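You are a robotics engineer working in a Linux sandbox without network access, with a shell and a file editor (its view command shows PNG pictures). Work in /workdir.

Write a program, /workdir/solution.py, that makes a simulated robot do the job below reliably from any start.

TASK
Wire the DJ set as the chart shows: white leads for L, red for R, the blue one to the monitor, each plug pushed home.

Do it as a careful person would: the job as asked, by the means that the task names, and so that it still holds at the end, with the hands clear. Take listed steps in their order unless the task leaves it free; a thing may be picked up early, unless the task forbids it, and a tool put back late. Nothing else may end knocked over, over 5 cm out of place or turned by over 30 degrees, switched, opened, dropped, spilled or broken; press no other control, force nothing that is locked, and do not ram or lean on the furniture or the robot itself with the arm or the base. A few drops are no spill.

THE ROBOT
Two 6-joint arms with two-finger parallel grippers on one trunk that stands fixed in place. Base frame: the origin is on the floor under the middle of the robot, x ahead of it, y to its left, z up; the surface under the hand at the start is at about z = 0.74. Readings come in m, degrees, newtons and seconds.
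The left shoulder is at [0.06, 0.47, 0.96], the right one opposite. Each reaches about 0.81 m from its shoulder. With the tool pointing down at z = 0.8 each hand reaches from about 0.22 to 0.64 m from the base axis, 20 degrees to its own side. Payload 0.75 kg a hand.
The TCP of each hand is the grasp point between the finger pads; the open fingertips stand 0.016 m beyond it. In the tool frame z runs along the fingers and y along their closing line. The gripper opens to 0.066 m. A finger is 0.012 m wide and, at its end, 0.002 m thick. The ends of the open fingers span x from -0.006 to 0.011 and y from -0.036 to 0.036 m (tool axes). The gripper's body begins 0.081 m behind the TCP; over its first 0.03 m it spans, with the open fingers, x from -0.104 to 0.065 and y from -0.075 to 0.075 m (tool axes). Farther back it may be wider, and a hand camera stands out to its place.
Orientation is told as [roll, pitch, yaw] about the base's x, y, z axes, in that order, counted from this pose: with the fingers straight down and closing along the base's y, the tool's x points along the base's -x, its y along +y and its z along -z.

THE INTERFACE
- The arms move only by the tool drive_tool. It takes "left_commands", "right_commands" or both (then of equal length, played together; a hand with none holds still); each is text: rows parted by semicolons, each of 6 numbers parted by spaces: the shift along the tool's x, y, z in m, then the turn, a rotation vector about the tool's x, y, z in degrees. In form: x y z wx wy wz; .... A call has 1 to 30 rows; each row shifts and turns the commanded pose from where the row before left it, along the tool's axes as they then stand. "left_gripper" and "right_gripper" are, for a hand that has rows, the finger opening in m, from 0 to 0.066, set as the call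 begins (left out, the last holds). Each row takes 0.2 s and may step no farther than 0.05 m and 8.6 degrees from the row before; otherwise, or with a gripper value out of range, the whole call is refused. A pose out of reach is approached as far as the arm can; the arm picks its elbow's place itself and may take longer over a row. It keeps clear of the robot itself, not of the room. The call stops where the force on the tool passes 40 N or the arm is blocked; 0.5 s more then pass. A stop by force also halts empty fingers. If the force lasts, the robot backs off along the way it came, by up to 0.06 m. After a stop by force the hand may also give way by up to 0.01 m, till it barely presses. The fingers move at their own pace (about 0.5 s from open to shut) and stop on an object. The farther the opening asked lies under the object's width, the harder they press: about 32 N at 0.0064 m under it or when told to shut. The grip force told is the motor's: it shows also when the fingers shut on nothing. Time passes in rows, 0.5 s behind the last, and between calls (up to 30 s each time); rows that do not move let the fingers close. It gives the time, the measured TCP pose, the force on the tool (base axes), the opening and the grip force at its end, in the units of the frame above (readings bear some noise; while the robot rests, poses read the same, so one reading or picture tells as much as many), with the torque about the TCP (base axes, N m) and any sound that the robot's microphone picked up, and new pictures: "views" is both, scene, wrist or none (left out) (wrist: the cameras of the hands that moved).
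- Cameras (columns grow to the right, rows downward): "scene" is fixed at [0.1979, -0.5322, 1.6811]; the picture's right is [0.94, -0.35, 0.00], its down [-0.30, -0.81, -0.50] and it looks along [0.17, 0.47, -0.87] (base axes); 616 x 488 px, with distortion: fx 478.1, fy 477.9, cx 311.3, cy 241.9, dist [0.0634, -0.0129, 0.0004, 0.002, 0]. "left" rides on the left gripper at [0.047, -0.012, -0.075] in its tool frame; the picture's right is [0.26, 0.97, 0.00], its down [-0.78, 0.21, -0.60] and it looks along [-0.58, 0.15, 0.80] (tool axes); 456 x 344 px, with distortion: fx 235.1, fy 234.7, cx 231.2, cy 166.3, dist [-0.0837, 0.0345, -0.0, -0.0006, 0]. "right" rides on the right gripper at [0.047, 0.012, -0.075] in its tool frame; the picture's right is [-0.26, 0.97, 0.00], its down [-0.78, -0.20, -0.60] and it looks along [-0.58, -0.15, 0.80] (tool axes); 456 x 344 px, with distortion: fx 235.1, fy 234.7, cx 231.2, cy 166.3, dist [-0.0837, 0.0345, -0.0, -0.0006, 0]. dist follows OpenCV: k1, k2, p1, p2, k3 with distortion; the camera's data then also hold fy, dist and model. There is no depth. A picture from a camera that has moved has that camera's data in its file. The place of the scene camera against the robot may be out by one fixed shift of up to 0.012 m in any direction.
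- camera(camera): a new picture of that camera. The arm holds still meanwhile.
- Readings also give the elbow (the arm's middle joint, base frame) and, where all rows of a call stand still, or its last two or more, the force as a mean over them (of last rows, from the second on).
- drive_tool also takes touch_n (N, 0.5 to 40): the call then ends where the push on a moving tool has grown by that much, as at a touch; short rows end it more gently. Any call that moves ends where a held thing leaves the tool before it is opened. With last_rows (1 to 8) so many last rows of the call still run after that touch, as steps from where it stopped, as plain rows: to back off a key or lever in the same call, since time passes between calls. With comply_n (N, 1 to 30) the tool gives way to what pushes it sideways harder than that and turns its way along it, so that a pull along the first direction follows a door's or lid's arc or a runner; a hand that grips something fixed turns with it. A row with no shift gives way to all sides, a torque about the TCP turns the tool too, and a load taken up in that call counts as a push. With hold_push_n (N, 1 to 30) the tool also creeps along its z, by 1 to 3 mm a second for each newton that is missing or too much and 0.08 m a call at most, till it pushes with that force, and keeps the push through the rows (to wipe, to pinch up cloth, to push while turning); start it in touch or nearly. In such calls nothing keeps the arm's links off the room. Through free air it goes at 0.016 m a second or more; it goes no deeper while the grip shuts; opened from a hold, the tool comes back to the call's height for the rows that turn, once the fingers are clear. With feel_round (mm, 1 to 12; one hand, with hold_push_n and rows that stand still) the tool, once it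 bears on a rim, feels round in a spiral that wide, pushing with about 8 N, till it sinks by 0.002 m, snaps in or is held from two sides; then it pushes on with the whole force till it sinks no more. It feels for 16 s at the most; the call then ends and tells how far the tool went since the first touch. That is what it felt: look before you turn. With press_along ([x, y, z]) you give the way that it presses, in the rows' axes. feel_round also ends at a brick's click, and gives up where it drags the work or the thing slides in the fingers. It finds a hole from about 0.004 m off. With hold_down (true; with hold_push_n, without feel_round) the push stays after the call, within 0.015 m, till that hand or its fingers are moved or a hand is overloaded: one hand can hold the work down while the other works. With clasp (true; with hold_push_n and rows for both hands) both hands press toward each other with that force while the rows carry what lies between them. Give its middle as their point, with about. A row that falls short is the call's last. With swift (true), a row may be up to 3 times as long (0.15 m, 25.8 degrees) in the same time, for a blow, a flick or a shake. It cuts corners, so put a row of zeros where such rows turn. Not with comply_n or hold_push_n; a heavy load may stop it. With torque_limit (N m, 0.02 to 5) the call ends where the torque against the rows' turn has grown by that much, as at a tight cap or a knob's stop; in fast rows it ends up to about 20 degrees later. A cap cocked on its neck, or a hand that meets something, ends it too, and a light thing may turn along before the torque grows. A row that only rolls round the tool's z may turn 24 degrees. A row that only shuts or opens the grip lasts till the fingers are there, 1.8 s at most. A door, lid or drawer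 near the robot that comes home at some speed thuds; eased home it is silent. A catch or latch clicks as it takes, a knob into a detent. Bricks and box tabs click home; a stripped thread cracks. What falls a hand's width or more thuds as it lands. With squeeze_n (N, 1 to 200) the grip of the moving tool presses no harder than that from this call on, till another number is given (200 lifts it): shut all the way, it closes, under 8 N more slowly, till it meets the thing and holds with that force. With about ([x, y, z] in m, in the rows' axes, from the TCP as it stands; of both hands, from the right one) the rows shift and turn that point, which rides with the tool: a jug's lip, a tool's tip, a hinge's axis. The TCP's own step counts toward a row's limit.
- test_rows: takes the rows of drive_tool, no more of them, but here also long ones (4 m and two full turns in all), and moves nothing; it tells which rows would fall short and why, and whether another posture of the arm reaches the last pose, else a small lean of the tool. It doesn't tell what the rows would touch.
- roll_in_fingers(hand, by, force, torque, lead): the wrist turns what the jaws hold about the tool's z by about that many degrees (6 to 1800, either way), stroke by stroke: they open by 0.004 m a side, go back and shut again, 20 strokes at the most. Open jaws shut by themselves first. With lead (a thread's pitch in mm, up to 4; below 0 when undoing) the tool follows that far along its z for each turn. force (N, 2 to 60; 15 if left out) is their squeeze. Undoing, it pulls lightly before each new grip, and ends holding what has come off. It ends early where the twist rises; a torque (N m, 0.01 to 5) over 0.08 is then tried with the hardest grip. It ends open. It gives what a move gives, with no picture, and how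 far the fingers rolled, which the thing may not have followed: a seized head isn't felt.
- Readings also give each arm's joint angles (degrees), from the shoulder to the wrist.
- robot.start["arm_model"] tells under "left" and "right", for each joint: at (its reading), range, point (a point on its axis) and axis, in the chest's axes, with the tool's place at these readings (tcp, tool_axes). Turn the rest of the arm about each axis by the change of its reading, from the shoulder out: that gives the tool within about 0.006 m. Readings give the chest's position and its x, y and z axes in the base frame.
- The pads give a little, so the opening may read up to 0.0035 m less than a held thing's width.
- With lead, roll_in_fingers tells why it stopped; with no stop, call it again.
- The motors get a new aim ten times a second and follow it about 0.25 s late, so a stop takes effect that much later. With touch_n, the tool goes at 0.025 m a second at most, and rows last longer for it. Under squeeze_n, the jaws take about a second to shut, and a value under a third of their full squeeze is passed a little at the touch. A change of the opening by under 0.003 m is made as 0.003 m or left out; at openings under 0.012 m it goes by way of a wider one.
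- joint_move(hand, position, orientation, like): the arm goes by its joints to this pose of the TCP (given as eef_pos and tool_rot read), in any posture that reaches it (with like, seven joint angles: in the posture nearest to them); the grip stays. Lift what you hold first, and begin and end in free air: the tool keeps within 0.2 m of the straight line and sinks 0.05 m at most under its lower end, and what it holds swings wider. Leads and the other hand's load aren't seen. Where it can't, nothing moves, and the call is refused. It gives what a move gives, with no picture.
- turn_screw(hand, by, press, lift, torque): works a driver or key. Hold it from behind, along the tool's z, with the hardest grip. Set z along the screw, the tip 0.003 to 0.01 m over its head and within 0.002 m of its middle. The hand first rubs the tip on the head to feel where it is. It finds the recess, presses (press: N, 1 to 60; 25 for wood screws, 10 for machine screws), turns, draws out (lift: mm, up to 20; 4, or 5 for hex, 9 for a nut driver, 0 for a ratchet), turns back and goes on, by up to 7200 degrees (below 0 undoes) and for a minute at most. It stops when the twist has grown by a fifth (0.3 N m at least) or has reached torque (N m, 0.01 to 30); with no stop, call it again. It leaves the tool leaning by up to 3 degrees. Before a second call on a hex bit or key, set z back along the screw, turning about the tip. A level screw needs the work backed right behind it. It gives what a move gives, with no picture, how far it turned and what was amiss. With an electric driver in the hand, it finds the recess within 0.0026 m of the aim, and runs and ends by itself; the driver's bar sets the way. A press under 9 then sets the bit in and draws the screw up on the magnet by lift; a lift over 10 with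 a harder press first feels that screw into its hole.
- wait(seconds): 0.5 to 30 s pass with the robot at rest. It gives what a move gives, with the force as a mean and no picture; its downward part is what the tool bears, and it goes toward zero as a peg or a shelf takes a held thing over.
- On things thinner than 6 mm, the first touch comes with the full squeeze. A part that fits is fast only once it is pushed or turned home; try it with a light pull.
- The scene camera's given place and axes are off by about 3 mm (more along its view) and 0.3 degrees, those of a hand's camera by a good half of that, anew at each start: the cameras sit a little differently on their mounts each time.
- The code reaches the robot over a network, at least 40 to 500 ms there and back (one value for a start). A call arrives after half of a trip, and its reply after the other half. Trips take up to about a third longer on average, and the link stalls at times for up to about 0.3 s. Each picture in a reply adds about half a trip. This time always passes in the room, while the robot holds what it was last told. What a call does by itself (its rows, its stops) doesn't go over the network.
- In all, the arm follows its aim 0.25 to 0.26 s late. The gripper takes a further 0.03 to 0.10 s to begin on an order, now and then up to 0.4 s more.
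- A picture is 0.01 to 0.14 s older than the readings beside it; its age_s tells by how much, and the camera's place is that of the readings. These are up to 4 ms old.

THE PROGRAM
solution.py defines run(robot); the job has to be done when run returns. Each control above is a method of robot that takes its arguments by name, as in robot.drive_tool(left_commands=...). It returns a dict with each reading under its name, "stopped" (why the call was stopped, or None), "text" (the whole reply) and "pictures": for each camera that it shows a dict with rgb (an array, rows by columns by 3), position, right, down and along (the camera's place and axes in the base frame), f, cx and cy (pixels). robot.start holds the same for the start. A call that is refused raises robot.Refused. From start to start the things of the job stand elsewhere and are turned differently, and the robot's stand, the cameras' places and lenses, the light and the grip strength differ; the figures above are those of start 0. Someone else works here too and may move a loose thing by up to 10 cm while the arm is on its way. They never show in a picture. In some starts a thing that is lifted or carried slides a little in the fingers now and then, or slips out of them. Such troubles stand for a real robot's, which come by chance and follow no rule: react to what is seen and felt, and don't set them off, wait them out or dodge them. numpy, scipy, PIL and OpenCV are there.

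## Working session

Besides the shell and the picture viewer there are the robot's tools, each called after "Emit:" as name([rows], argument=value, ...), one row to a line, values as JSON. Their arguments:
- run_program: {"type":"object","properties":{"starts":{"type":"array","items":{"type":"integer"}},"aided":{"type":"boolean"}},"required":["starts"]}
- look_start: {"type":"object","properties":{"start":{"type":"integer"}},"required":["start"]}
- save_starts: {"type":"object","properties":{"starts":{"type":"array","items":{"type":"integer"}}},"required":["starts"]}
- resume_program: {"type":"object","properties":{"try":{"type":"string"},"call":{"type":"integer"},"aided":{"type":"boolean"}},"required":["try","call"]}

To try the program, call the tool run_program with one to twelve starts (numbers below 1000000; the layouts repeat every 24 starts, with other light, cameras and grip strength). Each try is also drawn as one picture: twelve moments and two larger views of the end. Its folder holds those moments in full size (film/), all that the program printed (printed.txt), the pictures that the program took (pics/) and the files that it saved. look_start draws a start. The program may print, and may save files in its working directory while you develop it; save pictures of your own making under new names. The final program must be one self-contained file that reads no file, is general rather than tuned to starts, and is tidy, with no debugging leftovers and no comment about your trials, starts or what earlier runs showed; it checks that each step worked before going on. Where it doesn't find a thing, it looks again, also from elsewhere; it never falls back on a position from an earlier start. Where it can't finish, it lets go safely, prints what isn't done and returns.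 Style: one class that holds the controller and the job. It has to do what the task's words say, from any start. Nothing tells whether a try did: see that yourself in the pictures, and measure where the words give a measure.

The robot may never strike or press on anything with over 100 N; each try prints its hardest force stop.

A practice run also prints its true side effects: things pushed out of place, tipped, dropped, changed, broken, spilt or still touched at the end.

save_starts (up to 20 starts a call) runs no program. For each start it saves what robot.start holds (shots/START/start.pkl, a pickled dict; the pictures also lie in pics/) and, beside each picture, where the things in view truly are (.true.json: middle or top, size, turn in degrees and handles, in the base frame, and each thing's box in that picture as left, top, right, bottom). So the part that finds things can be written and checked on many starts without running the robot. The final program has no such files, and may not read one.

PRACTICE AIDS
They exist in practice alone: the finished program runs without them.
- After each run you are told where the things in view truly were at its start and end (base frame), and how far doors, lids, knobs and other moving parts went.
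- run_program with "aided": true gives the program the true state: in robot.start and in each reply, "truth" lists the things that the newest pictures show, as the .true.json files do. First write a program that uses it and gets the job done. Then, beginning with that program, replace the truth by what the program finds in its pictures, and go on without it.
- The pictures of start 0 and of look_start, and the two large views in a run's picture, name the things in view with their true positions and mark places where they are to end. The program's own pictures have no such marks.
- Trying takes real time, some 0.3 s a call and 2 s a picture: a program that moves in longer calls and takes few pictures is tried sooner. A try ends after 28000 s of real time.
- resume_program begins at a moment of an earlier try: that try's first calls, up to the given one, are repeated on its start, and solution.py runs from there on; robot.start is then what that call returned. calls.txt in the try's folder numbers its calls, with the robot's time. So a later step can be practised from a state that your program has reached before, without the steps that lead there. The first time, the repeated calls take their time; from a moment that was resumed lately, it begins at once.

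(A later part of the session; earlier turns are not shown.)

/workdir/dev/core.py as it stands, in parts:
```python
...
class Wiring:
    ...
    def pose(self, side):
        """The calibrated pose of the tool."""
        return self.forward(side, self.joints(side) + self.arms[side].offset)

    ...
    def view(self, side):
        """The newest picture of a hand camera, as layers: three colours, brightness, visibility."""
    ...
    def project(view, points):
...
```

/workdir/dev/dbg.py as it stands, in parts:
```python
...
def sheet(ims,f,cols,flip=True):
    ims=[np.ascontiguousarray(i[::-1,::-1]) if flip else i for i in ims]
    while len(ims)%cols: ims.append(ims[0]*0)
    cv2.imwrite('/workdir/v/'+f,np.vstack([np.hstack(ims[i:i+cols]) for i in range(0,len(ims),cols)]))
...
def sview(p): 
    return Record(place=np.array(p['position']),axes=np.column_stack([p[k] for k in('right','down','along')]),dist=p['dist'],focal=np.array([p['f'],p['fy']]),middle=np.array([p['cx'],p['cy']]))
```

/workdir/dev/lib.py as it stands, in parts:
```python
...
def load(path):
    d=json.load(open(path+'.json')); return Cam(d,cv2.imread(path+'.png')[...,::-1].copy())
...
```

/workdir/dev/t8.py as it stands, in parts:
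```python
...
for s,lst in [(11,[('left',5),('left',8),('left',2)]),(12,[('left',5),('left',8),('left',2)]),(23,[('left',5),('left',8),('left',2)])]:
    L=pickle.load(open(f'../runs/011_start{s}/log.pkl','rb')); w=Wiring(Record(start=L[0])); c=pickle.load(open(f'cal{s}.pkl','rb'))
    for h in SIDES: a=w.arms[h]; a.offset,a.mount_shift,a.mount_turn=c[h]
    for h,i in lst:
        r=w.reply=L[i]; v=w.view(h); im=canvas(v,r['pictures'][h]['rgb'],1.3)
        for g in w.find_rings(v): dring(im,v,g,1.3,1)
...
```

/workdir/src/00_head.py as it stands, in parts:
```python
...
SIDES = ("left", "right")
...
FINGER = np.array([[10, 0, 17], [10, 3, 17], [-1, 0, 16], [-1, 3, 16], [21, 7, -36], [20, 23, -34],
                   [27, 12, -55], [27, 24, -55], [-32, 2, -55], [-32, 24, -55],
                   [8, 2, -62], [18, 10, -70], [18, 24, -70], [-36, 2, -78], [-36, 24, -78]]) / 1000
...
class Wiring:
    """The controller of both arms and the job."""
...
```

View /workdir/v/a.png

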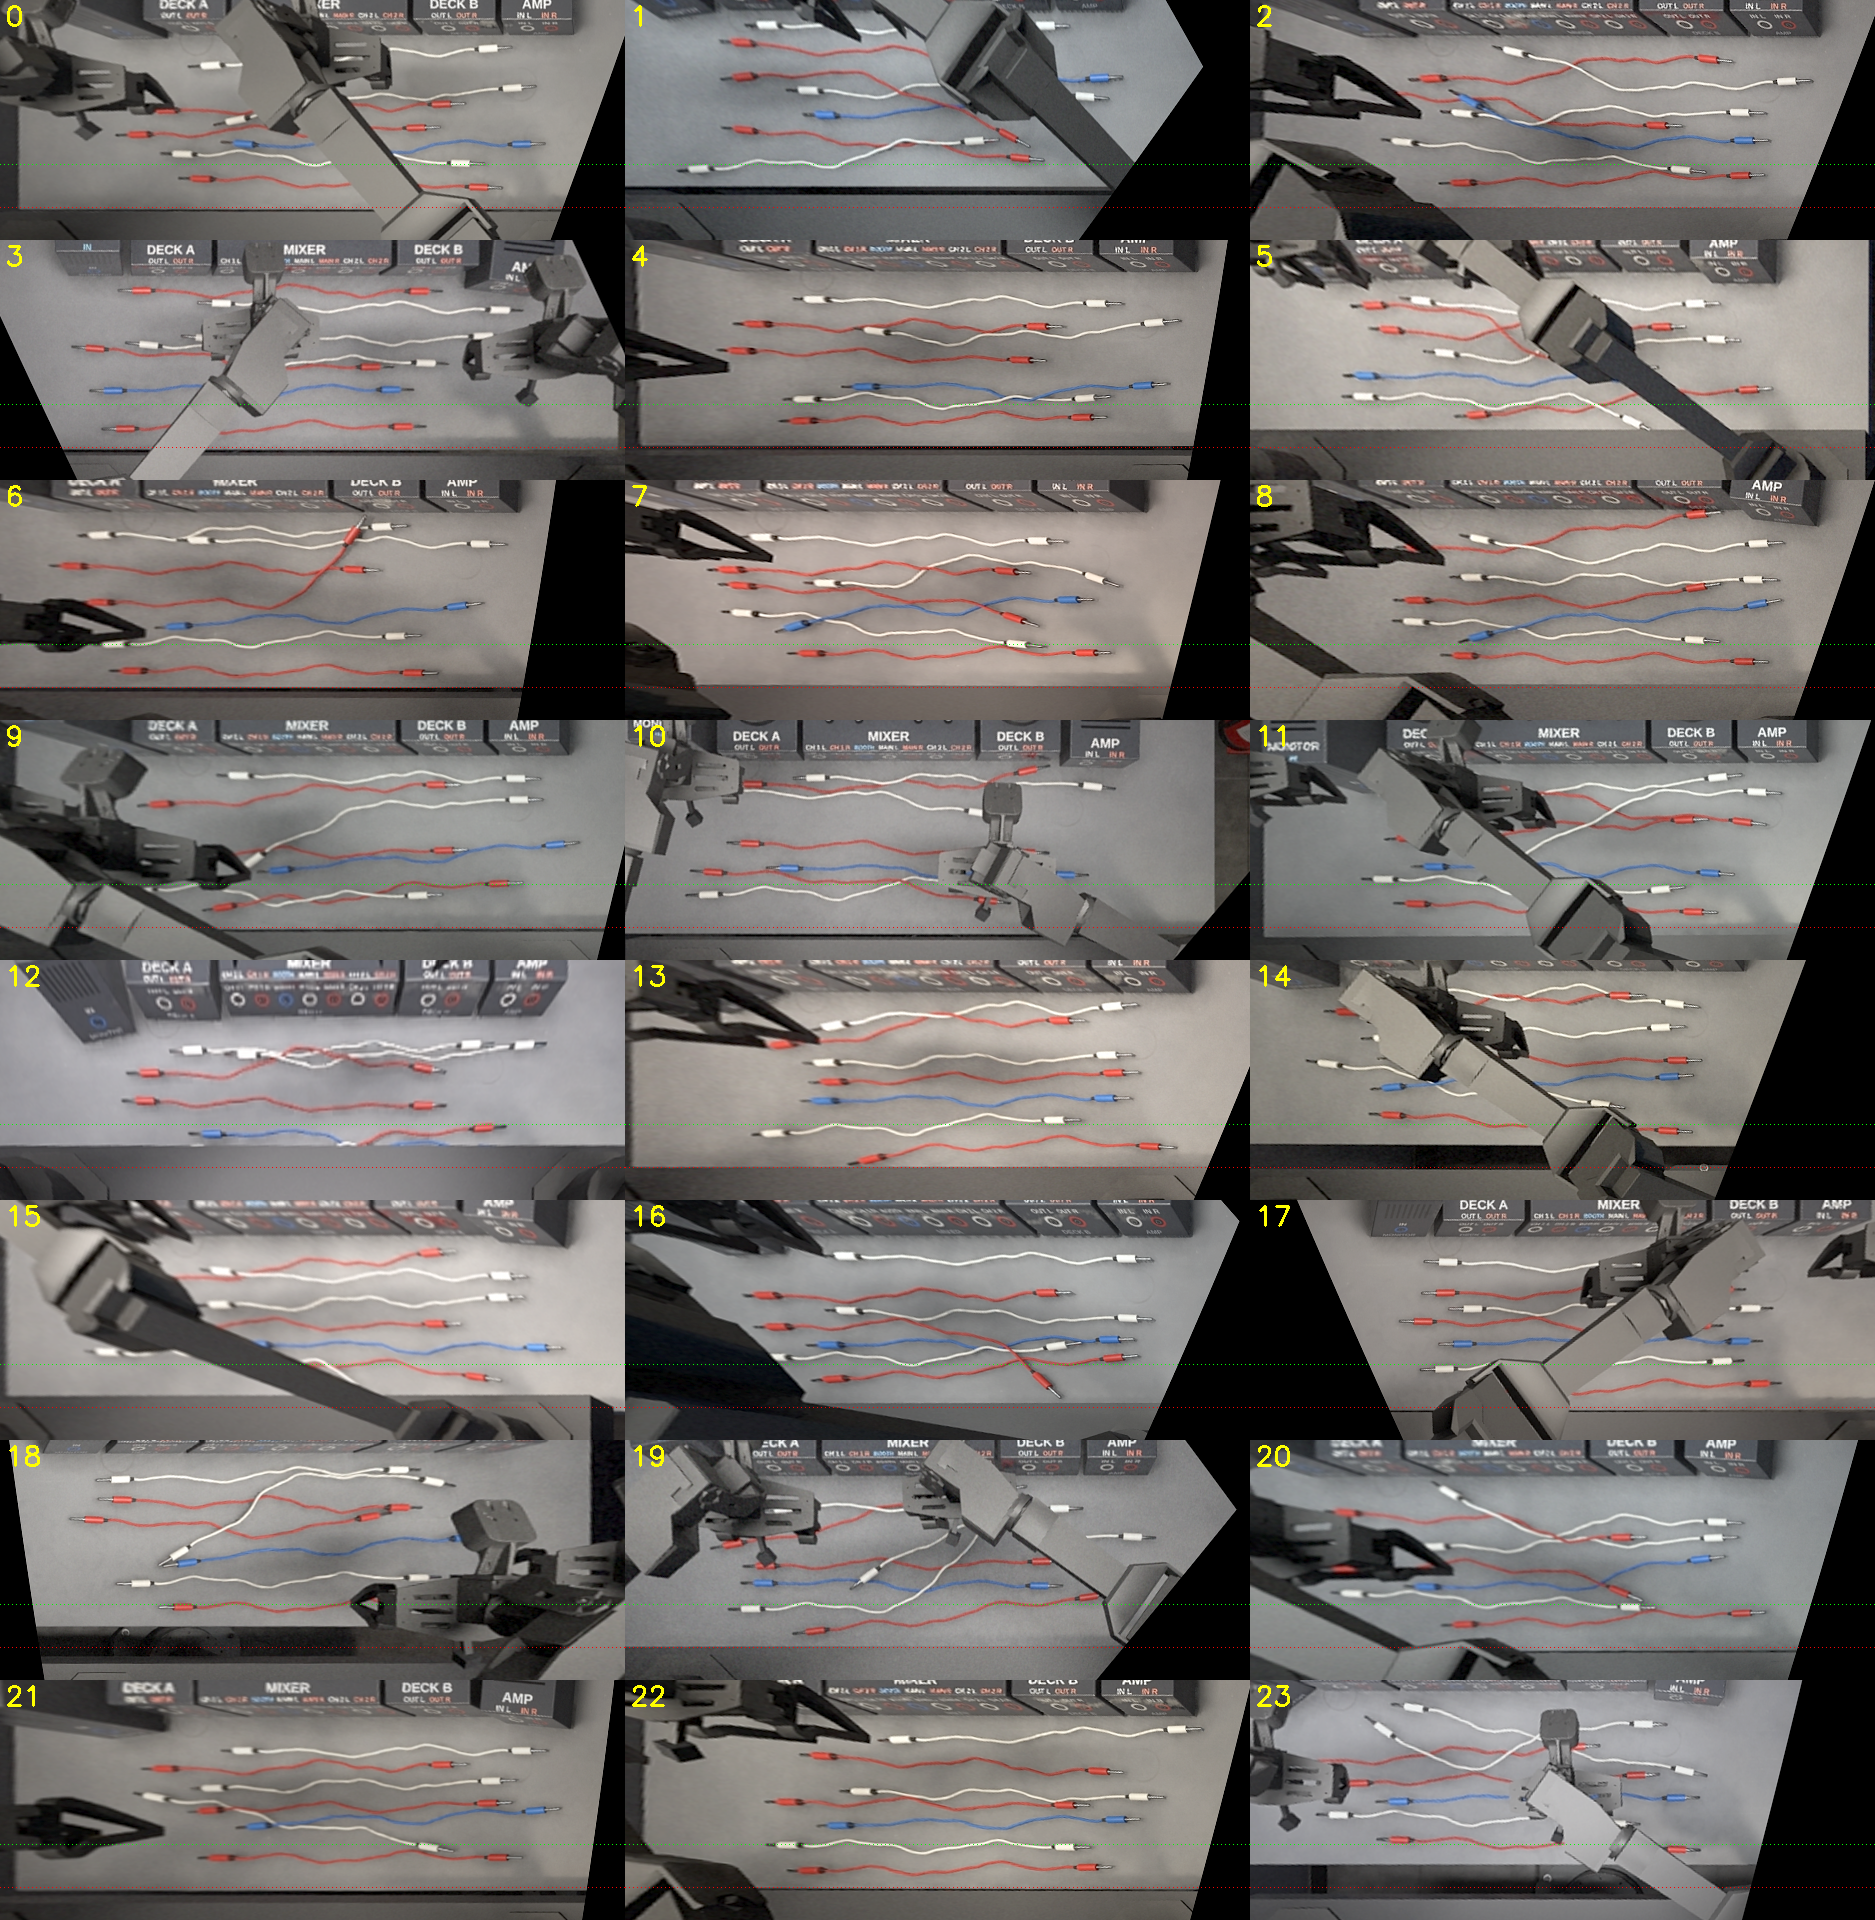

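```bash
cd /workdir/dev; cat > t9.py <<'E'
from dbg import *
from scipy.ndimage import gaussian_filter1d as gf
# platform edge: for each scene camera, the x at z=0.82 of the strongest edge near it
out=[]
for s in (12,13,5,14,18,23,19,2,8,11,15,16):
    S=pickle.load(open(f'../shots/{s}/start.pkl','rb')); p=S['pictures']['scene']; v=sview(p)
    xs,ys=np.meshgrid(np.arange(0.165,0.21,.0005),np.arange(-.3,.3,.005))
    im=cv2.remap(p['rgb'].astype(np.float32).mean(2),Wiring.project(v,np.stack([xs,ys,0*xs+.82],-1)),None,cv2.INTER_CUBIC)
    g=np.abs(gf(np.median(im,0),2,order=1)); print(s,v.place,'edge %.4f'%xs[0,g.argmax()],'slope dx/dz %.2f'%((v.place[0]-.185)/(v.place[2]-.82)))
ims=[]
for s,lst in ((2,[('left',4),('left',8),('left',9),('right',6),('right',3),('right',4)]),):
    L=pickle.load(open(f'../runs/011_start{s}/log.pkl','rb')); w=Wiring(Record(start=L[0])); c=pickle.load(open(f'cal{s}.pkl','rb'))
    for h in SIDES: a=w.arms[h]; a.offset,a.mount_shift,a.mount_turn=c[h]
    for h,i in lst:
        r=w.reply=L[i]; v=w.view(h); rgb=r['pictures'][h]['rgb']
        P=c['places'][6]; y0=.55 if h=='left' else 0.0
        ys,zs=np.meshgrid(P[1]+y0-np.arange(0,.55,.0006),0.96-np.arange(0,.24,.0006))
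        im=cv2.remap(np.ascontiguousarray(rgb[...,::-1]),w.project(v,np.stack([0*ys+P[0],ys,zs],-1)),None,cv2.INTER_CUBIC)
        im=(255*(im/255)**.6).astype(np.uint8)
        for z in (.74,.81,.91): im[int((.96-z)/.0006),::6]=(0,255,0)
        for y in np.arange(0,.55,.05): im[::6,int(y/.0006)]=(0,255,255); cv2.putText(im,'%.2f'%(y0-y),(int(y/.0006),395),0,.4,(0,255,255))
        ims.append(im)
sheet(ims,'a.png',2,False)
E
OMP_NUM_THREADS=1 python3 t9.py
```

```text
12 [-0.13  0.    1.48] edge 0.1935 slope dx/dz -0.48
13 [ 0.15 -0.87  1.41] edge 0.1835 slope dx/dz -0.05
5 [-0.32 -1.    2.12] edge 0.1920 slope dx/dz -0.39
14 [ 0.14 -0.67  1.88] edge 0.1790 slope dx/dz -0.04
18 [0.35 0.68 1.64] edge 0.1705 slope dx/dz 0.20
23 [ 0.35 -0.15  1.8 ] edge 0.1750 slope dx/dz 0.16
19 [ 0.08 -0.17  1.81] edge 0.1810 slope dx/dz -0.11
2 [ 0.12 -0.74  1.45] edge 0.1790 slope dx/dz -0.10
8 [ 0.15 -0.75  1.51] edge 0.1885 slope dx/dz -0.05
11 [ 0.09 -0.82  1.93] edge 0.1660 slope dx/dz -0.09
15 [-0.21 -1.36  1.88] edge 0.1820 slope dx/dz -0.38
16 [ 0.05 -0.77  1.42] edge 0.1790 slope dx/dz -0.22
```

View /workdir/v/a.png

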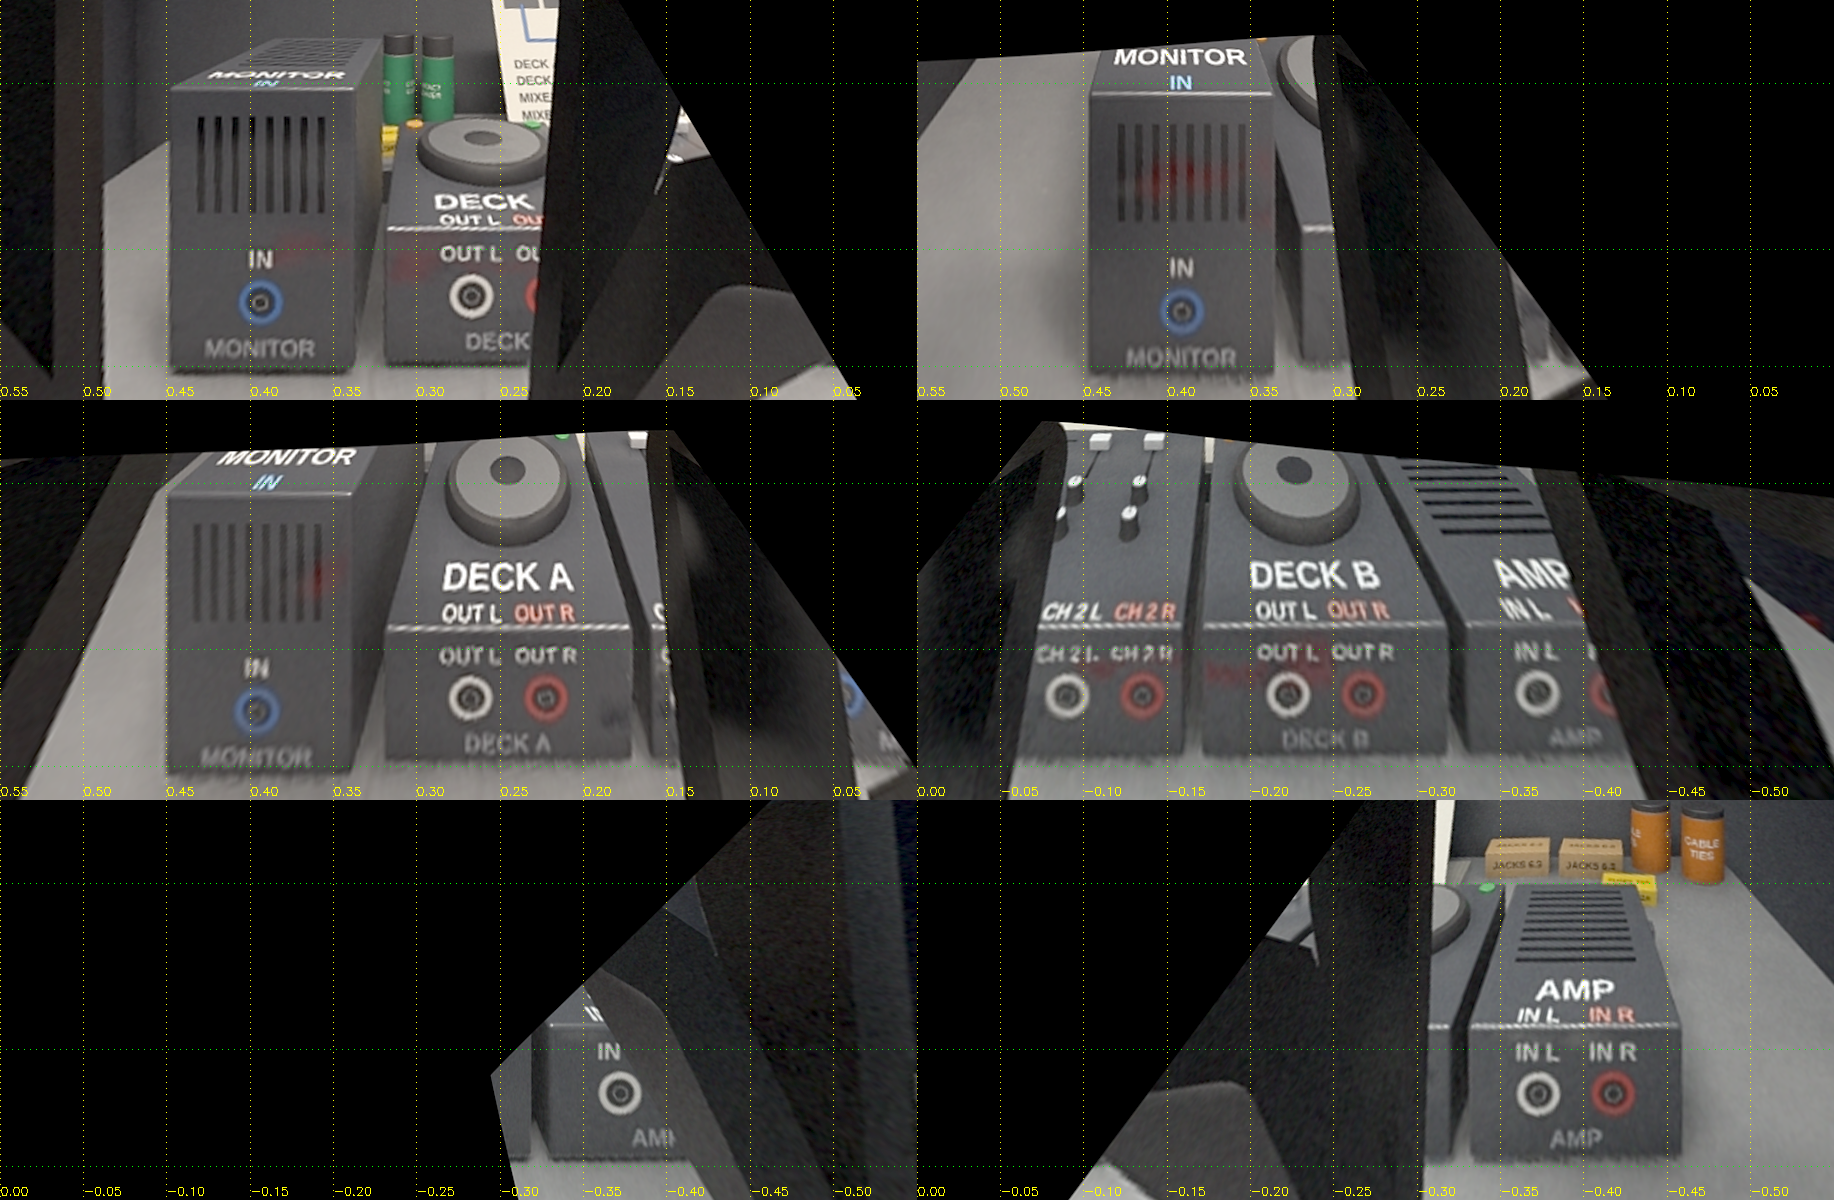

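```bash
cd /workdir/dev; cat > t9.py <<'E'
from dbg import *
import itertools
L=pickle.load(open('../shots/0/start.pkl','rb')); print(L['arm_model']['left']['range'],L['arm_model']['right']['range'])
def prism(pts,y): return np.array([(x,s*y,z) for x,z in pts for s in(1,-1)])/1000
parts=[prism([(-40,-81),(32,-81),(32,-117),(-40,-117)],76),prism([(-104,-88),(-60,-108),(-72,-135),(-116,-115)],25),prism([(35,-68),(65,-68),(65,-97),(35,-97)],28)]
ims=[]
for s,h in ((13,'right'),(7,'right'),(22,'right'),(15,'right'),(20,'left'),(9,'left'),(17,'right'),(12,'left')):
    S=pickle.load(open(f'../shots/{s}/start.pkl','rb')); p=S['pictures']['scene']; v=sview(p); w=Wiring(Record(start=S))
    P,R=w.pose(h); c=Wiring.project(v,(P+R@[-.02,0,-.08])[None])[0]; k=3
    M=np.array([[k,0,225-k*c[0]],[0,k,225-k*c[1]]],float)
    im=cv2.warpAffine(np.ascontiguousarray(p['rgb'][...,::-1]),M,(450,450),flags=cv2.INTER_CUBIC); im=(255*(im/255)**.5).astype(np.uint8)
    for part in parts:
        u=Wiring.project(v,P+part@R.T)*k+M[:,2]
        for i in range(4):
            for a,b in((2*i,2*i+1),(2*i,(2*i+2)%8),(2*i+1,(2*i+3)%8)): cv2.line(im,tuple(u[a].astype(int)),tuple(u[b].astype(int)),(0,255,0),1)
    for sg in(1,-1):
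        for q in Wiring.project(v,P+((FINGER+Y*.033)*[1,sg,1])@R.T)*k+M[:,2]: cv2.circle(im,tuple(q.astype(int)),2,(0,0,255),-1)
    ims.append(im)
sheet(ims,'a.png',4,False)
E
OMP_NUM_THREADS=1 python3 t9.py
```

```text
[[-175.0, 175.0], [-104.0, 70.0], [0.0, 0.0], [2.0, 178.0], [-175.0, 175.0], [-105.0, 126.0], [-175.0, 175.0]] [[-175.0, 175.0], [-104.0, 70.0], [0.0, 0.0], [2.0, 178.0], [-175.0, 175.0], [-105.0, 126.0], [-175.0, 175.0]]
```

View /workdir/v/a.png

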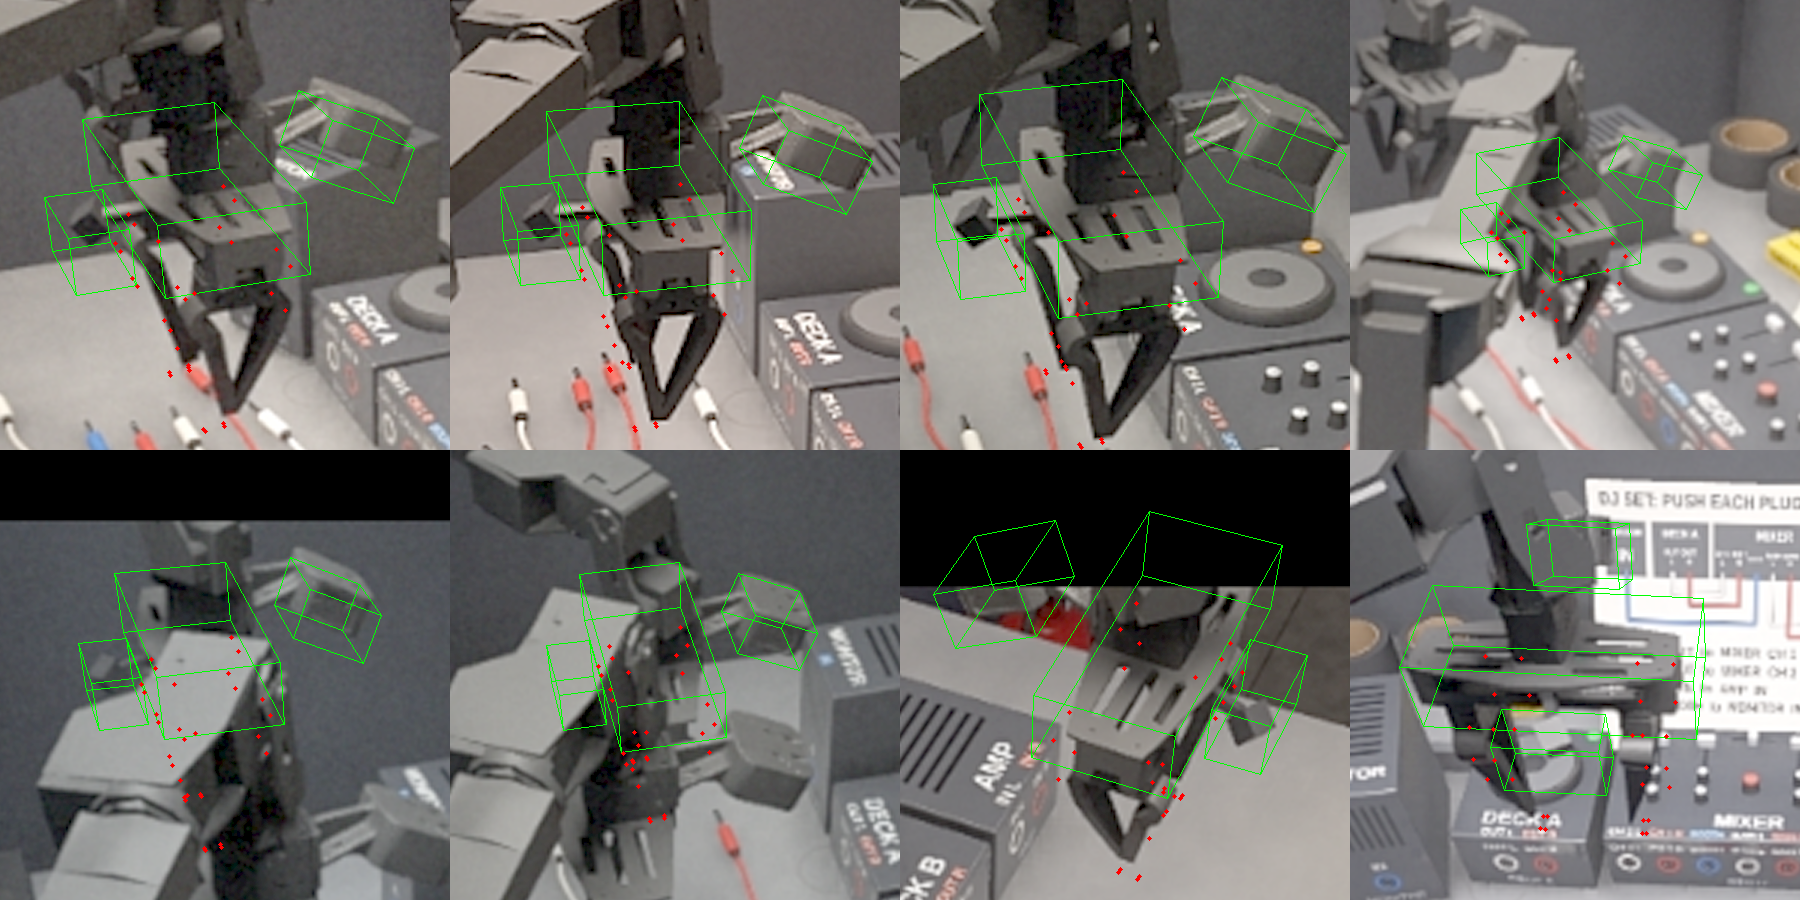

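```bash
cd /workdir; df -h . | tail -1; du -sh runs; ls runs/011_start12/pics | head -8; cat runs/011_start12/pics/002_left.json; echo; cut -c1-230 runs/009_start0/printed.txt | tail -32; grep -n "JT\|def push\|jac" -i runs/009_start0/solution.py | head
```

```text
/dev/vda        252G  2.0G   80G   3% /
462M	runs
000_left.json
000_left.png
000_right.json
000_right.png
000_scene.json
000_scene.png
001_left.json
001_left.png
{"position": [0.3155, 0.1149, 0.9581], "right": [-0.805, 0.5854, -0.0964], "down": [0.2648, 0.5, 0.8245], "along": [0.5308, 0.6382, -0.5576], "f": 235.1, "cx": 231.2, "cy": 166.3, "fy": 234.7, "dist": [-0.0837, 0.0345, -0.0, -0.0006, 0], "model": "radial", "age_s": 0.029}
```

```bash
cd /workdir; ls runs/009_start0 runs/008_start0; wc runs/009_start0/printed.txt; python3 - <<'E'
import pickle,numpy as np
for run in ('008','009'):
    L=pickle.load(open(f'runs/{run}_start0/log.pkl','rb'))
    for i,r in enumerate(L):
        print(run,i,r['clock'],r['left_eef_pos'],r['left_tool_rot'],r['left_wrist_force'],r['left_opening'],r.get('stopped'),[l for l in r.get('text','').split('\n') if 'heard' in l or 'felt' in l],list(r.get('pictures',{})))
E
tail -40 runs/009_start0/solution.py
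```

```text
runs/008_start0:
calls.txt
film
film.png
log.pkl
out.txt
pics
printed.txt
solution.py

runs/009_start0:
calls.txt
film
film.png
log.pkl
out.txt
pics
printed.txt
solution.py
0 0 0 runs/009_start0/printed.txt
008 0 49.4 [0.2459, 0.5469, 0.9997] [-1.0, 0.9, -1.4] [-0.4, -0.2, 0.8] 0.0659 None [] ['scene', 'right']
008 1 51.2 [0.2459, 0.5469, 0.9998] [-1.0, 0.9, -1.4] [0.8, 0.0, -0.5] 0.0659 None [] ['right']
008 2 52.8 [0.2459, 0.5469, 0.9998] [-1.0, 0.9, -1.4] [0.2, 0.5, 0.7] 0.0659 None [] ['right']
008 3 54.4 [0.2459, 0.5469, 0.9998] [-1.0, 0.9, -1.4] [-0.1, -0.2, -0.3] 0.0659 None [] ['right']
008 4 56.0 [0.2459, 0.5469, 0.9998] [-1.0, 0.9, -1.4] [0.5, -0.3, -0.4] 0.0659 None [] ['right']
008 5 57.6 [0.2458, 0.5469, 0.9998] [-1.0, 0.9, -1.4] [0.4, 0.1, -0.5] 0.0659 None [] ['right']
008 6 59.2 [0.2458, 0.5469, 0.9998] [-1.0, 0.9, -1.4] [-0.5, -0.4, -1.1] 0.0659 None [] ['right']
008 7 60.8 [0.2458, 0.5469, 0.9999] [-1.0, 0.9, -1.4] [0.4, -0.5, 0.1] 0.0659 None [] ['right']
008 8 62.4 [0.2458, 0.5469, 0.9999] [-1.0, 0.9, -1.4] [1.0, 0.1, 0.0] 0.0659 None [] ['right']
008 9 63.9 [0.2458, 0.5469, 0.9999] [-1.0, 0.9, -1.4] [1.1, 0.2, -0.2] 0.0659 stopped in row 3 (right hand): the force on the tool passed its limit at 42 N (the readings are from after the stop); the commanded pose is now the measured one [] ['right']
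008 10 65.5 [0.2458, 0.5469, 0.9999] [-1.0, 0.9, -1.4] [0.2, 0.6, 0.1] 0.0659 None [] ['right']
008 11 67.1 [0.2458, 0.5469, 0.9999] [-1.0, 0.9, -1.4] [0.2, -0.7, -0.4] 0.0659 None [] ['right']
008 12 68.7 [0.2458, 0.5469, 0.9999] [-1.0, 0.9, -1.4] [-0.2, 0.5, 0.2] 0.0659 None [] ['right']
008 13 70.2 [0.2458, 0.5469, 0.9999] [-1.0, 0.9, -1.4] [0.2, -0.2, 0.1] 0.0659 None [] ['right']
008 14 71.8 [0.2458, 0.5469, 0.9999] [-1.0, 0.9, -1.4] [-0.2, 0.3, -0.4] 0.0659 None [] ['right']
008 15 73.5 [0.2458, 0.5469, 0.9999] [-1.0, 0.9, -1.4] [0.3, 0.3, 0.0] 0.0659 None [] ['right']
008 16 75.1 [0.2458, 0.5469, 0.9999] [-1.0, 0.9, -1.4] [-0.3, -0.3, 0.0] 0.0659 None [] ['right']
008 17 76.7 [0.2458, 0.5469, 0.9999] [-1.0, 0.9, -1.4] [0.4, 0.2, -0.8] 0.0659 None [] ['right']
009 0 49.4 [0.2459, 0.5469, 0.9997] [-1.0, 0.9, -1.4] [-0.4, -0.2, 0.8] 0.0659 None [] ['scene', 'right']
009 1 52.4 [0.3274, 0.0559, 0.9989] [-0.9, 1.3, -61.4] [-4.5, 7.7, -3.6] 0.0659 None [] []
009 2 53.8 [0.3275, 0.0555, 0.9991] [-0.9, 1.3, -61.5] [-4.5, 6.9, -2.6] 0.0659 None [] []
009 3 55.1 [0.3275, 0.0551, 0.9992] [-0.9, 1.3, -61.5] [-3.3, 6.4, -2.7] 0.0659 None [] ['right']
009 4 56.7 [0.3276, 0.0549, 0.9994] [-0.9, 1.2, -61.5] [-3.8, 6.1, -1.4] 0.0659 None [] []
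009 5 57.9 [0.3276, 0.0547, 0.9995] [-0.9, 1.2, -61.5] [-3.6, 4.8, -2.0] 0.0659 None [] ['right']
009 6 59.5 [0.3276, 0.0546, 0.9995] [-0.8, 1.2, -61.5] [-3.4, 5.5, -1.8] 0.0659 None [] []
009 7 60.8 [0.3277, 0.0545, 0.9995] [-0.8, 1.2, -61.5] [-2.8, 3.6, -0.9] 0.0659 None [] ['right']
009 8 62.3 [0.3277, 0.0544, 0.9995] [-0.8, 1.2, -61.5] [-1.7, 3.6, -0.9] 0.0659 None [] []
009 9 63.6 [0.3277, 0.0543, 0.9995] [-0.8, 1.2, -61.5] [-2.7, 3.5, -1.5] 0.0659 None [] ['right']
009 10 65.2 [0.3277, 0.0542, 0.9995] [-0.8, 1.2, -61.5] [-2.7, 3.1, -1.1] 0.0659 None [] []
009 11 66.4 [0.3277, 0.0542, 0.9994] [-0.8, 1.2, -61.5] [-3.0, 2.9, -0.9] 0.0659 None [] ['right']
009 12 68.1 [0.3277, 0.0541, 0.9994] [-0.8, 1.2, -61.5] [-1.6, 2.8, -0.2] 0.0659 None [] []
009 13 69.3 [0.3275, 0.054, 0.9993] [-0.8, 1.2, -61.5] [-1.8, 4.3, -0.5] 0.0659 None [] ['right']
009 14 70.9 [0.3276, 0.054, 0.9992] [-0.8, 1.2, -61.5] [-1.3, 1.7, -0.7] 0.0659 None [] []
009 15 72.2 [0.3276, 0.054, 0.9991] [-0.8, 1.2, -61.5] [-1.6, 2.3, -0.3] 0.0659 None [] ['right']
009 16 74.0 [0.3276, 0.0539, 0.999] [-0.8, 1.2, -61.5] [-1.7, 2.7, -0.1] 0.0659 None [] ['right']
009 17 75.7 [0.3276, 0.0539, 0.9989] [-0.8, 1.2, -61.5] [-0.1, 2.1, -0.1] 0.0659 None [] ['right']
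009 18 77.5 [0.3276, 0.0538, 0.9988] [-0.8, 1.2, -61.5] [-1.8, 2.3, -0.9] 0.0659 None [] ['right']
009 19 79.3 [0.3279, 0.0538, 0.9988] [-0.8, 1.3, -61.5] [-2.0, 1.1, 0.3] 0.0659 None [] ['right']
009 20 81.2 [0.3279, 0.0538, 0.9987] [-0.8, 1.3, -61.5] [-1.6, 1.5, 0.2] 0.0659 None [] ['right']
009 21 83.0 [0.3279, 0.0538, 0.9986] [-0.8, 1.3, -61.5] [-0.4, 0.8, 0.9] 0.0659 None [] ['right']
009 22 84.7 [0.3279, 0.0538, 0.9985] [-0.8, 1.3, -61.5] [-0.5, 0.8, 0.5] 0.0659 None [] ['right']
009 23 86.5 [0.3279, 0.0537, 0.9984] [-0.8, 1.3, -61.5] [0.2, 1.4, -0.1] 0.0659 None [] ['right']
009 24 88.3 [0.3278, 0.0537, 0.9983] [-0.8, 1.3, -61.5] [-1.1, 1.1, 0.6] 0.0659 None [] ['right']
009 25 90.1 [0.3278, 0.0537, 0.9982] [-0.8, 1.3, -61.5] [-0.9, 1.2, -0.7] 0.0659 None ['heard: snap'] ['right']
009 26 91.9 [0.3279, 0.0537, 0.9981] [-0.8, 1.4, -61.5] [-0.6, 0.6, 0.1] 0.0659 None [] ['right']
009 27 93.7 [0.3279, 0.0537, 0.998] [-0.8, 1.4, -61.5] [-0.4, 0.1, -0.1] 0.0659 None [] ['right']
009 28 95.5 [0.3278, 0.0537, 0.9979] [-0.8, 1.4, -61.5] [-1.6, 1.3, -0.1] 0.0659 None [] ['right']
009 29 99.1 [0.3278, 0.0537, 0.9974] [-0.8, 1.4, -61.5] [-0.1, 0.8, 0.7] 0.0659 None [] ['right']
009 30 100.5 [0.3278, 0.0537, 0.9973] [-0.8, 1.4, -61.5] [-0.3, 1.6, -0.6] 0.0659 None [] ['right']
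import sys; sys.path.insert(0,'/workdir/dev')
from ylib import *
KP=np.degrees(A([2.1,4.5,5.7,2,3.4,2]))
def run(robot):
    s0=pickle.load(open('/workdir/shots/0/start.pkl','rb'))
    y=Y(robot,dict(left=[.33,.62,.17,-.75,-1.23,1.82],right=[.9,.95,-.62,-3.15,.11,.53]),s0); h='right'
    # observer
    y.jm('left',A([.33,.05,1.0]),Rt(-60,0))
    p,R=y.pose(h)
    def show(r,tag):
        y.rep(h,p,R); y.inhand(h); y.pr(tag,r.get('right_mean force'),r['right_moment'],[l for l in r['text'].split('\n') if not l.startswith(('left','right','chest','clock'))])
    def wrench(F):
        q=y.q(h); pp,RR,J,_,_=y.K[h].fk(q+y.dq[h],True)
        arm=RR@A([.003,0,.011])
        return q+J.T@np.r_[F,np.cross(arm,F)]/KP
    for f in [-5,-8,-8,-10,-10,-10,-10]:
        u=wrench(A([f,0,0.])); r=y.send(h,[u]*3); 
        r=y.send(h,[u]*2,views='wrist'); show(r,f)
        if y.pose(h)[0][0]<p[0]-.006: break
    for f in [8,10,12,15,18,21,24,27,30,33]:
        u=wrench(A([f,0,0.])); r=y.send(h,y.path(h,u)+[u]*3,views='wrist'); show(r,f)
        if r['stopped']: y.u[h]=y.q(h); break
    u=wrench(A([0,0,0.])); r=y.send(h,y.path(h,u)+[u]*3,views='wrist'); show(r,0)
    r=y.send(h,[u]*3,grip=.04,views='wrist'); show(r,'open')
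    y.go(h,p+[-.01,0,.08],R,views='wrist')
    y.go(h,A([.50,-.25,.85]),Rt(-90,0),views='wrist',grip=.066)
    y.go(h,A([.52,-.25,.845]),Rt(-90,0),views='wrist')
    y.dump()
```

```bash
cd /workdir; python3 - <<'E'
import pickle,numpy as np
L=pickle.load(open('runs/007_start0/log.pkl','rb'))
for i,r in enumerate(L):
    print('007',i,r['clock'],r['right_eef_pos'],r['right_tool_rot'],r['right_wrist_force'],r['right_opening'],(r.get('stopped') or '')[:150],list(r.get('pictures',{})))
L=pickle.load(open('runs/009_start0/log.pkl','rb'))
for i,r in list(enumerate(L))[15:28]:
    print('009',i,r['clock'],r['right_eef_pos'],r['right_tool_rot'],r['right_wrist_force'],r['right_opening'])
print(L[25]['text'][-400:]); print([k for k in L[25]])
E
```

```text
007 0 0.0 [0.3646, -0.2049, 1.0224] [-0.3, 0.5, 0.1] [-0.2, 0.5, 0.3] 0.0659  ['scene', 'right', 'left']
007 1 2.4 [0.3645, -0.2051, 1.0225] [-0.3, 0.5, 0.1] [0.0, 0.6, 0.7] 0.0659  []
007 2 3.9 [0.3961, -0.2971, 0.9038] [2.3, 1.1, -1.6] [0.8, 0.2, 1.9] 0.0659  []
007 3 7.3 [0.4099, -0.37, 0.7914] [-1.9, -18.5, -88.9] [0.3, 0.7, 2.0] 0.04  ['right']
007 4 8.7 [0.4106, -0.3687, 0.7918] [-2.0, -18.2, -88.8] [-1.2, -0.4, -3.2] 0.04  ['right']
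007 5 10.1 [0.416, -0.3697, 0.8] [-0.9, -18.2, -89.1] [-1.0, 0.1, -3.6] 0.04  ['right']
007 6 11.5 [0.4125, -0.3676, 0.7991] [-0.7, -17.7, -89.2] [5.9, 3.1, -2.8] 0.04  ['right']
007 7 13.8 [0.4126, -0.3694, 0.7613] [-1.4, -18.3, -89.0] [-4.2, -1.7, 2.2] 0.03  ['right']
007 8 15.2 [0.4124, -0.3682, 0.7621] [-1.6, -18.1, -89.7] [2.3, 0.2, -3.0] 0.03  ['right']
007 9 16.6 [0.4127, -0.3695, 0.7652] [-1.1, -18.2, -89.1] [5.5, 2.4, -2.1] 0.03  ['right']
007 10 18.0 [0.4149, -0.3685, 0.768] [-0.9, -18.0, -89.5] [-1.3, -1.2, -3.7] 0.03  ['right']
007 11 20.6 [0.4154, -0.3682, 0.7561] [-0.8, -18.4, -88.9] [-3.5, -0.2, 14.0] 0.0303  ['right']
007 12 22.4 [0.4146, -0.3684, 0.7562] [-0.9, -18.6, -88.7] [-4.2, 0.0, 19.2] 0.0126  ['right']
007 13 24.4 [0.4097, -0.3678, 0.8118] [-2.4, -18.0, -88.8] [-1.2, -0.3, -3.2] 0.0126  ['scene', 'right']
007 14 28.0 [0.4125, -0.2603, 0.8144] [0.6, -17.7, -2.7] [4.9, 3.4, -2.8] 0.0126  ['scene', 'right']
007 15 30.2 [0.4449, -0.2582, 0.7868] [1.1, -18.6, -2.7] [-4.3, -3.0, 1.6] 0.0126  ['scene', 'right']
007 16 31.7 [0.4526, -0.2488, 0.7859] [1.1, -17.8, -3.2] [-5.2, -2.8, 2.0] 0.0126  ['right']
007 17 33.3 [0.4508, -0.2697, 0.7826] [0.8, -17.7, -2.7] [5.3, 3.3, -3.2] 0.0126  ['right']
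007 18 34.9 [0.4592, -0.2578, 0.7929] [1.8, -18.5, -3.5] [-3.6, -1.5, -1.1] 0.0126  ['right']
007 19 36.3 [0.4624, -0.2561, 0.7949] [2.0, -19.3, -3.4] [-3.4, -0.9, -1.0] 0.0126  ['right']
007 20 38.3 [0.4678, -0.2583, 0.7862] [1.4, -17.8, -3.5] [-5.9, -2.9, 0.7] 0.0126  ['right']
007 21 39.7 [0.471, -0.2585, 0.7875] [1.3, -18.5, -2.8] [-0.9, -0.7, -1.5] 0.0126  ['right']
007 22 41.2 [0.471, -0.2577, 0.7919] [1.7, -18.3, -3.4] [-1.1, -0.5, -3.2] 0.0126  ['right']
007 23 42.7 [0.4703, -0.2586, 0.7935] [1.7, -18.8, -3.1] [6.3, 2.8, -3.5] 0.0126  ['right']
007 24 47.6 [0.4986, -0.2562, 0.7962] [1.9, -18.0, -2.9] [-2.0, -0.2, 2.0] 0.0126 stopped in row 3 (right hand): it sank and bears again, or is held from two sides; the commanded pose is now the measured one ['scene', 'right']
007 25 49.4 [0.4985, -0.2563, 0.7961] [1.9, -18.0, -2.8] [0.1, 0.6, 0.8] 0.0126  ['scene', 'right']
007 26 51.4 [0.4987, -0.2563, 0.7962] [1.8, -18.1, -2.8] [0.2, 0.2, 0.3] 0.0296  ['scene', 'right']
009 15 72.2 [0.4983, -0.2568, 0.796] [1.4, -18.2, -2.3] [9.6, -1.0, -0.2] 0.0126
009 16 74.0 [0.4985, -0.257, 0.7963] [1.4, -18.1, -2.1] [-8.8, -0.4, -4.6] 0.0126
009 17 75.7 [0.4987, -0.2569, 0.7963] [1.6, -18.0, -2.3] [-10.0, 0.1, -2.2] 0.0126
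009 18 77.5 [0.4988, -0.2569, 0.7964] [1.7, -17.9, -2.3] [-14.8, -1.6, -1.6] 0.0126
009 19 79.3 [0.499, -0.257, 0.7965] [1.9, -17.8, -2.4] [-15.8, 1.0, -0.4] 0.0126
009 20 81.2 [0.4994, -0.2575, 0.7966] [2.0, -17.7, -2.7] [-17.4, 2.4, -4.4] 0.0126
009 21 83.0 [0.5004, -0.258, 0.7969] [2.3, -17.6, -3.0] [-20.8, 0.8, -3.6] 0.0126
009 22 84.7 [0.5005, -0.2579, 0.7969] [2.4, -17.4, -3.1] [-25.9, 0.3, -4.6] 0.0126
009 23 86.5 [0.5007, -0.258, 0.7969] [2.7, -17.3, -3.2] [-25.4, 1.8, -3.5] 0.0126
009 24 88.3 [0.5033, -0.2589, 0.798] [3.1, -17.3, -3.6] [-24.4, 2.8, -3.3] 0.0126
009 25 90.1 [0.5087, -0.2613, 0.8004] [3.6, -17.8, -3.9] [-25.3, 4.5, -5.0] 0.0126
009 26 91.9 [0.5083, -0.2612, 0.8] [3.6, -17.7, -4.0] [1.1, 1.1, -4.4] 0.0126
009 27 93.7 [0.5082, -0.2612, 0.7999] [3.5, -17.7, -3.4] [-0.7, -0.2, -0.9] 0.0396
[-25.39, 3.21, -4.61]
right_moment: [-0.01, 0.46, 0.14]
right_opening: 0.0126
right_gripper_force: 32.4
right_joint angles: [27.4, 31.5, 0.0, 98.9, -11.0, 33.0, 39.0]
right_elbow: [0.2441, -0.375, 1.185]
right joints allow a turn about the tool's z of: [130.0, -210.0]
chest position: [-0.0004, 0.0002, 0.9599]
chest axes: [[1.0, 0.0, 0.0004], [0.0, 1.0, -0.0001], [-0.0004, 0.0001, 1.0]]
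heard: snap
['stopped', 'text', 'clock', 'left_eef_pos', 'left_tool_rot', 'left_wrist_force', 'left_mean force', 'left_moment', 'left_opening', 'left_gripper_force', 'left_joint angles', 'left_elbow', 'right_eef_pos', 'right_tool_rot', 'right_wrist_force', 'right_mean force', 'right_moment', 'right_opening', 'right_gripper_force', 'right_joint angles', 'right_elbow', "right joints allow a turn about the tool's z of", 'chest position', 'chest axes', 'heard', 'truth', 'pictures', '_u', '_h']
```

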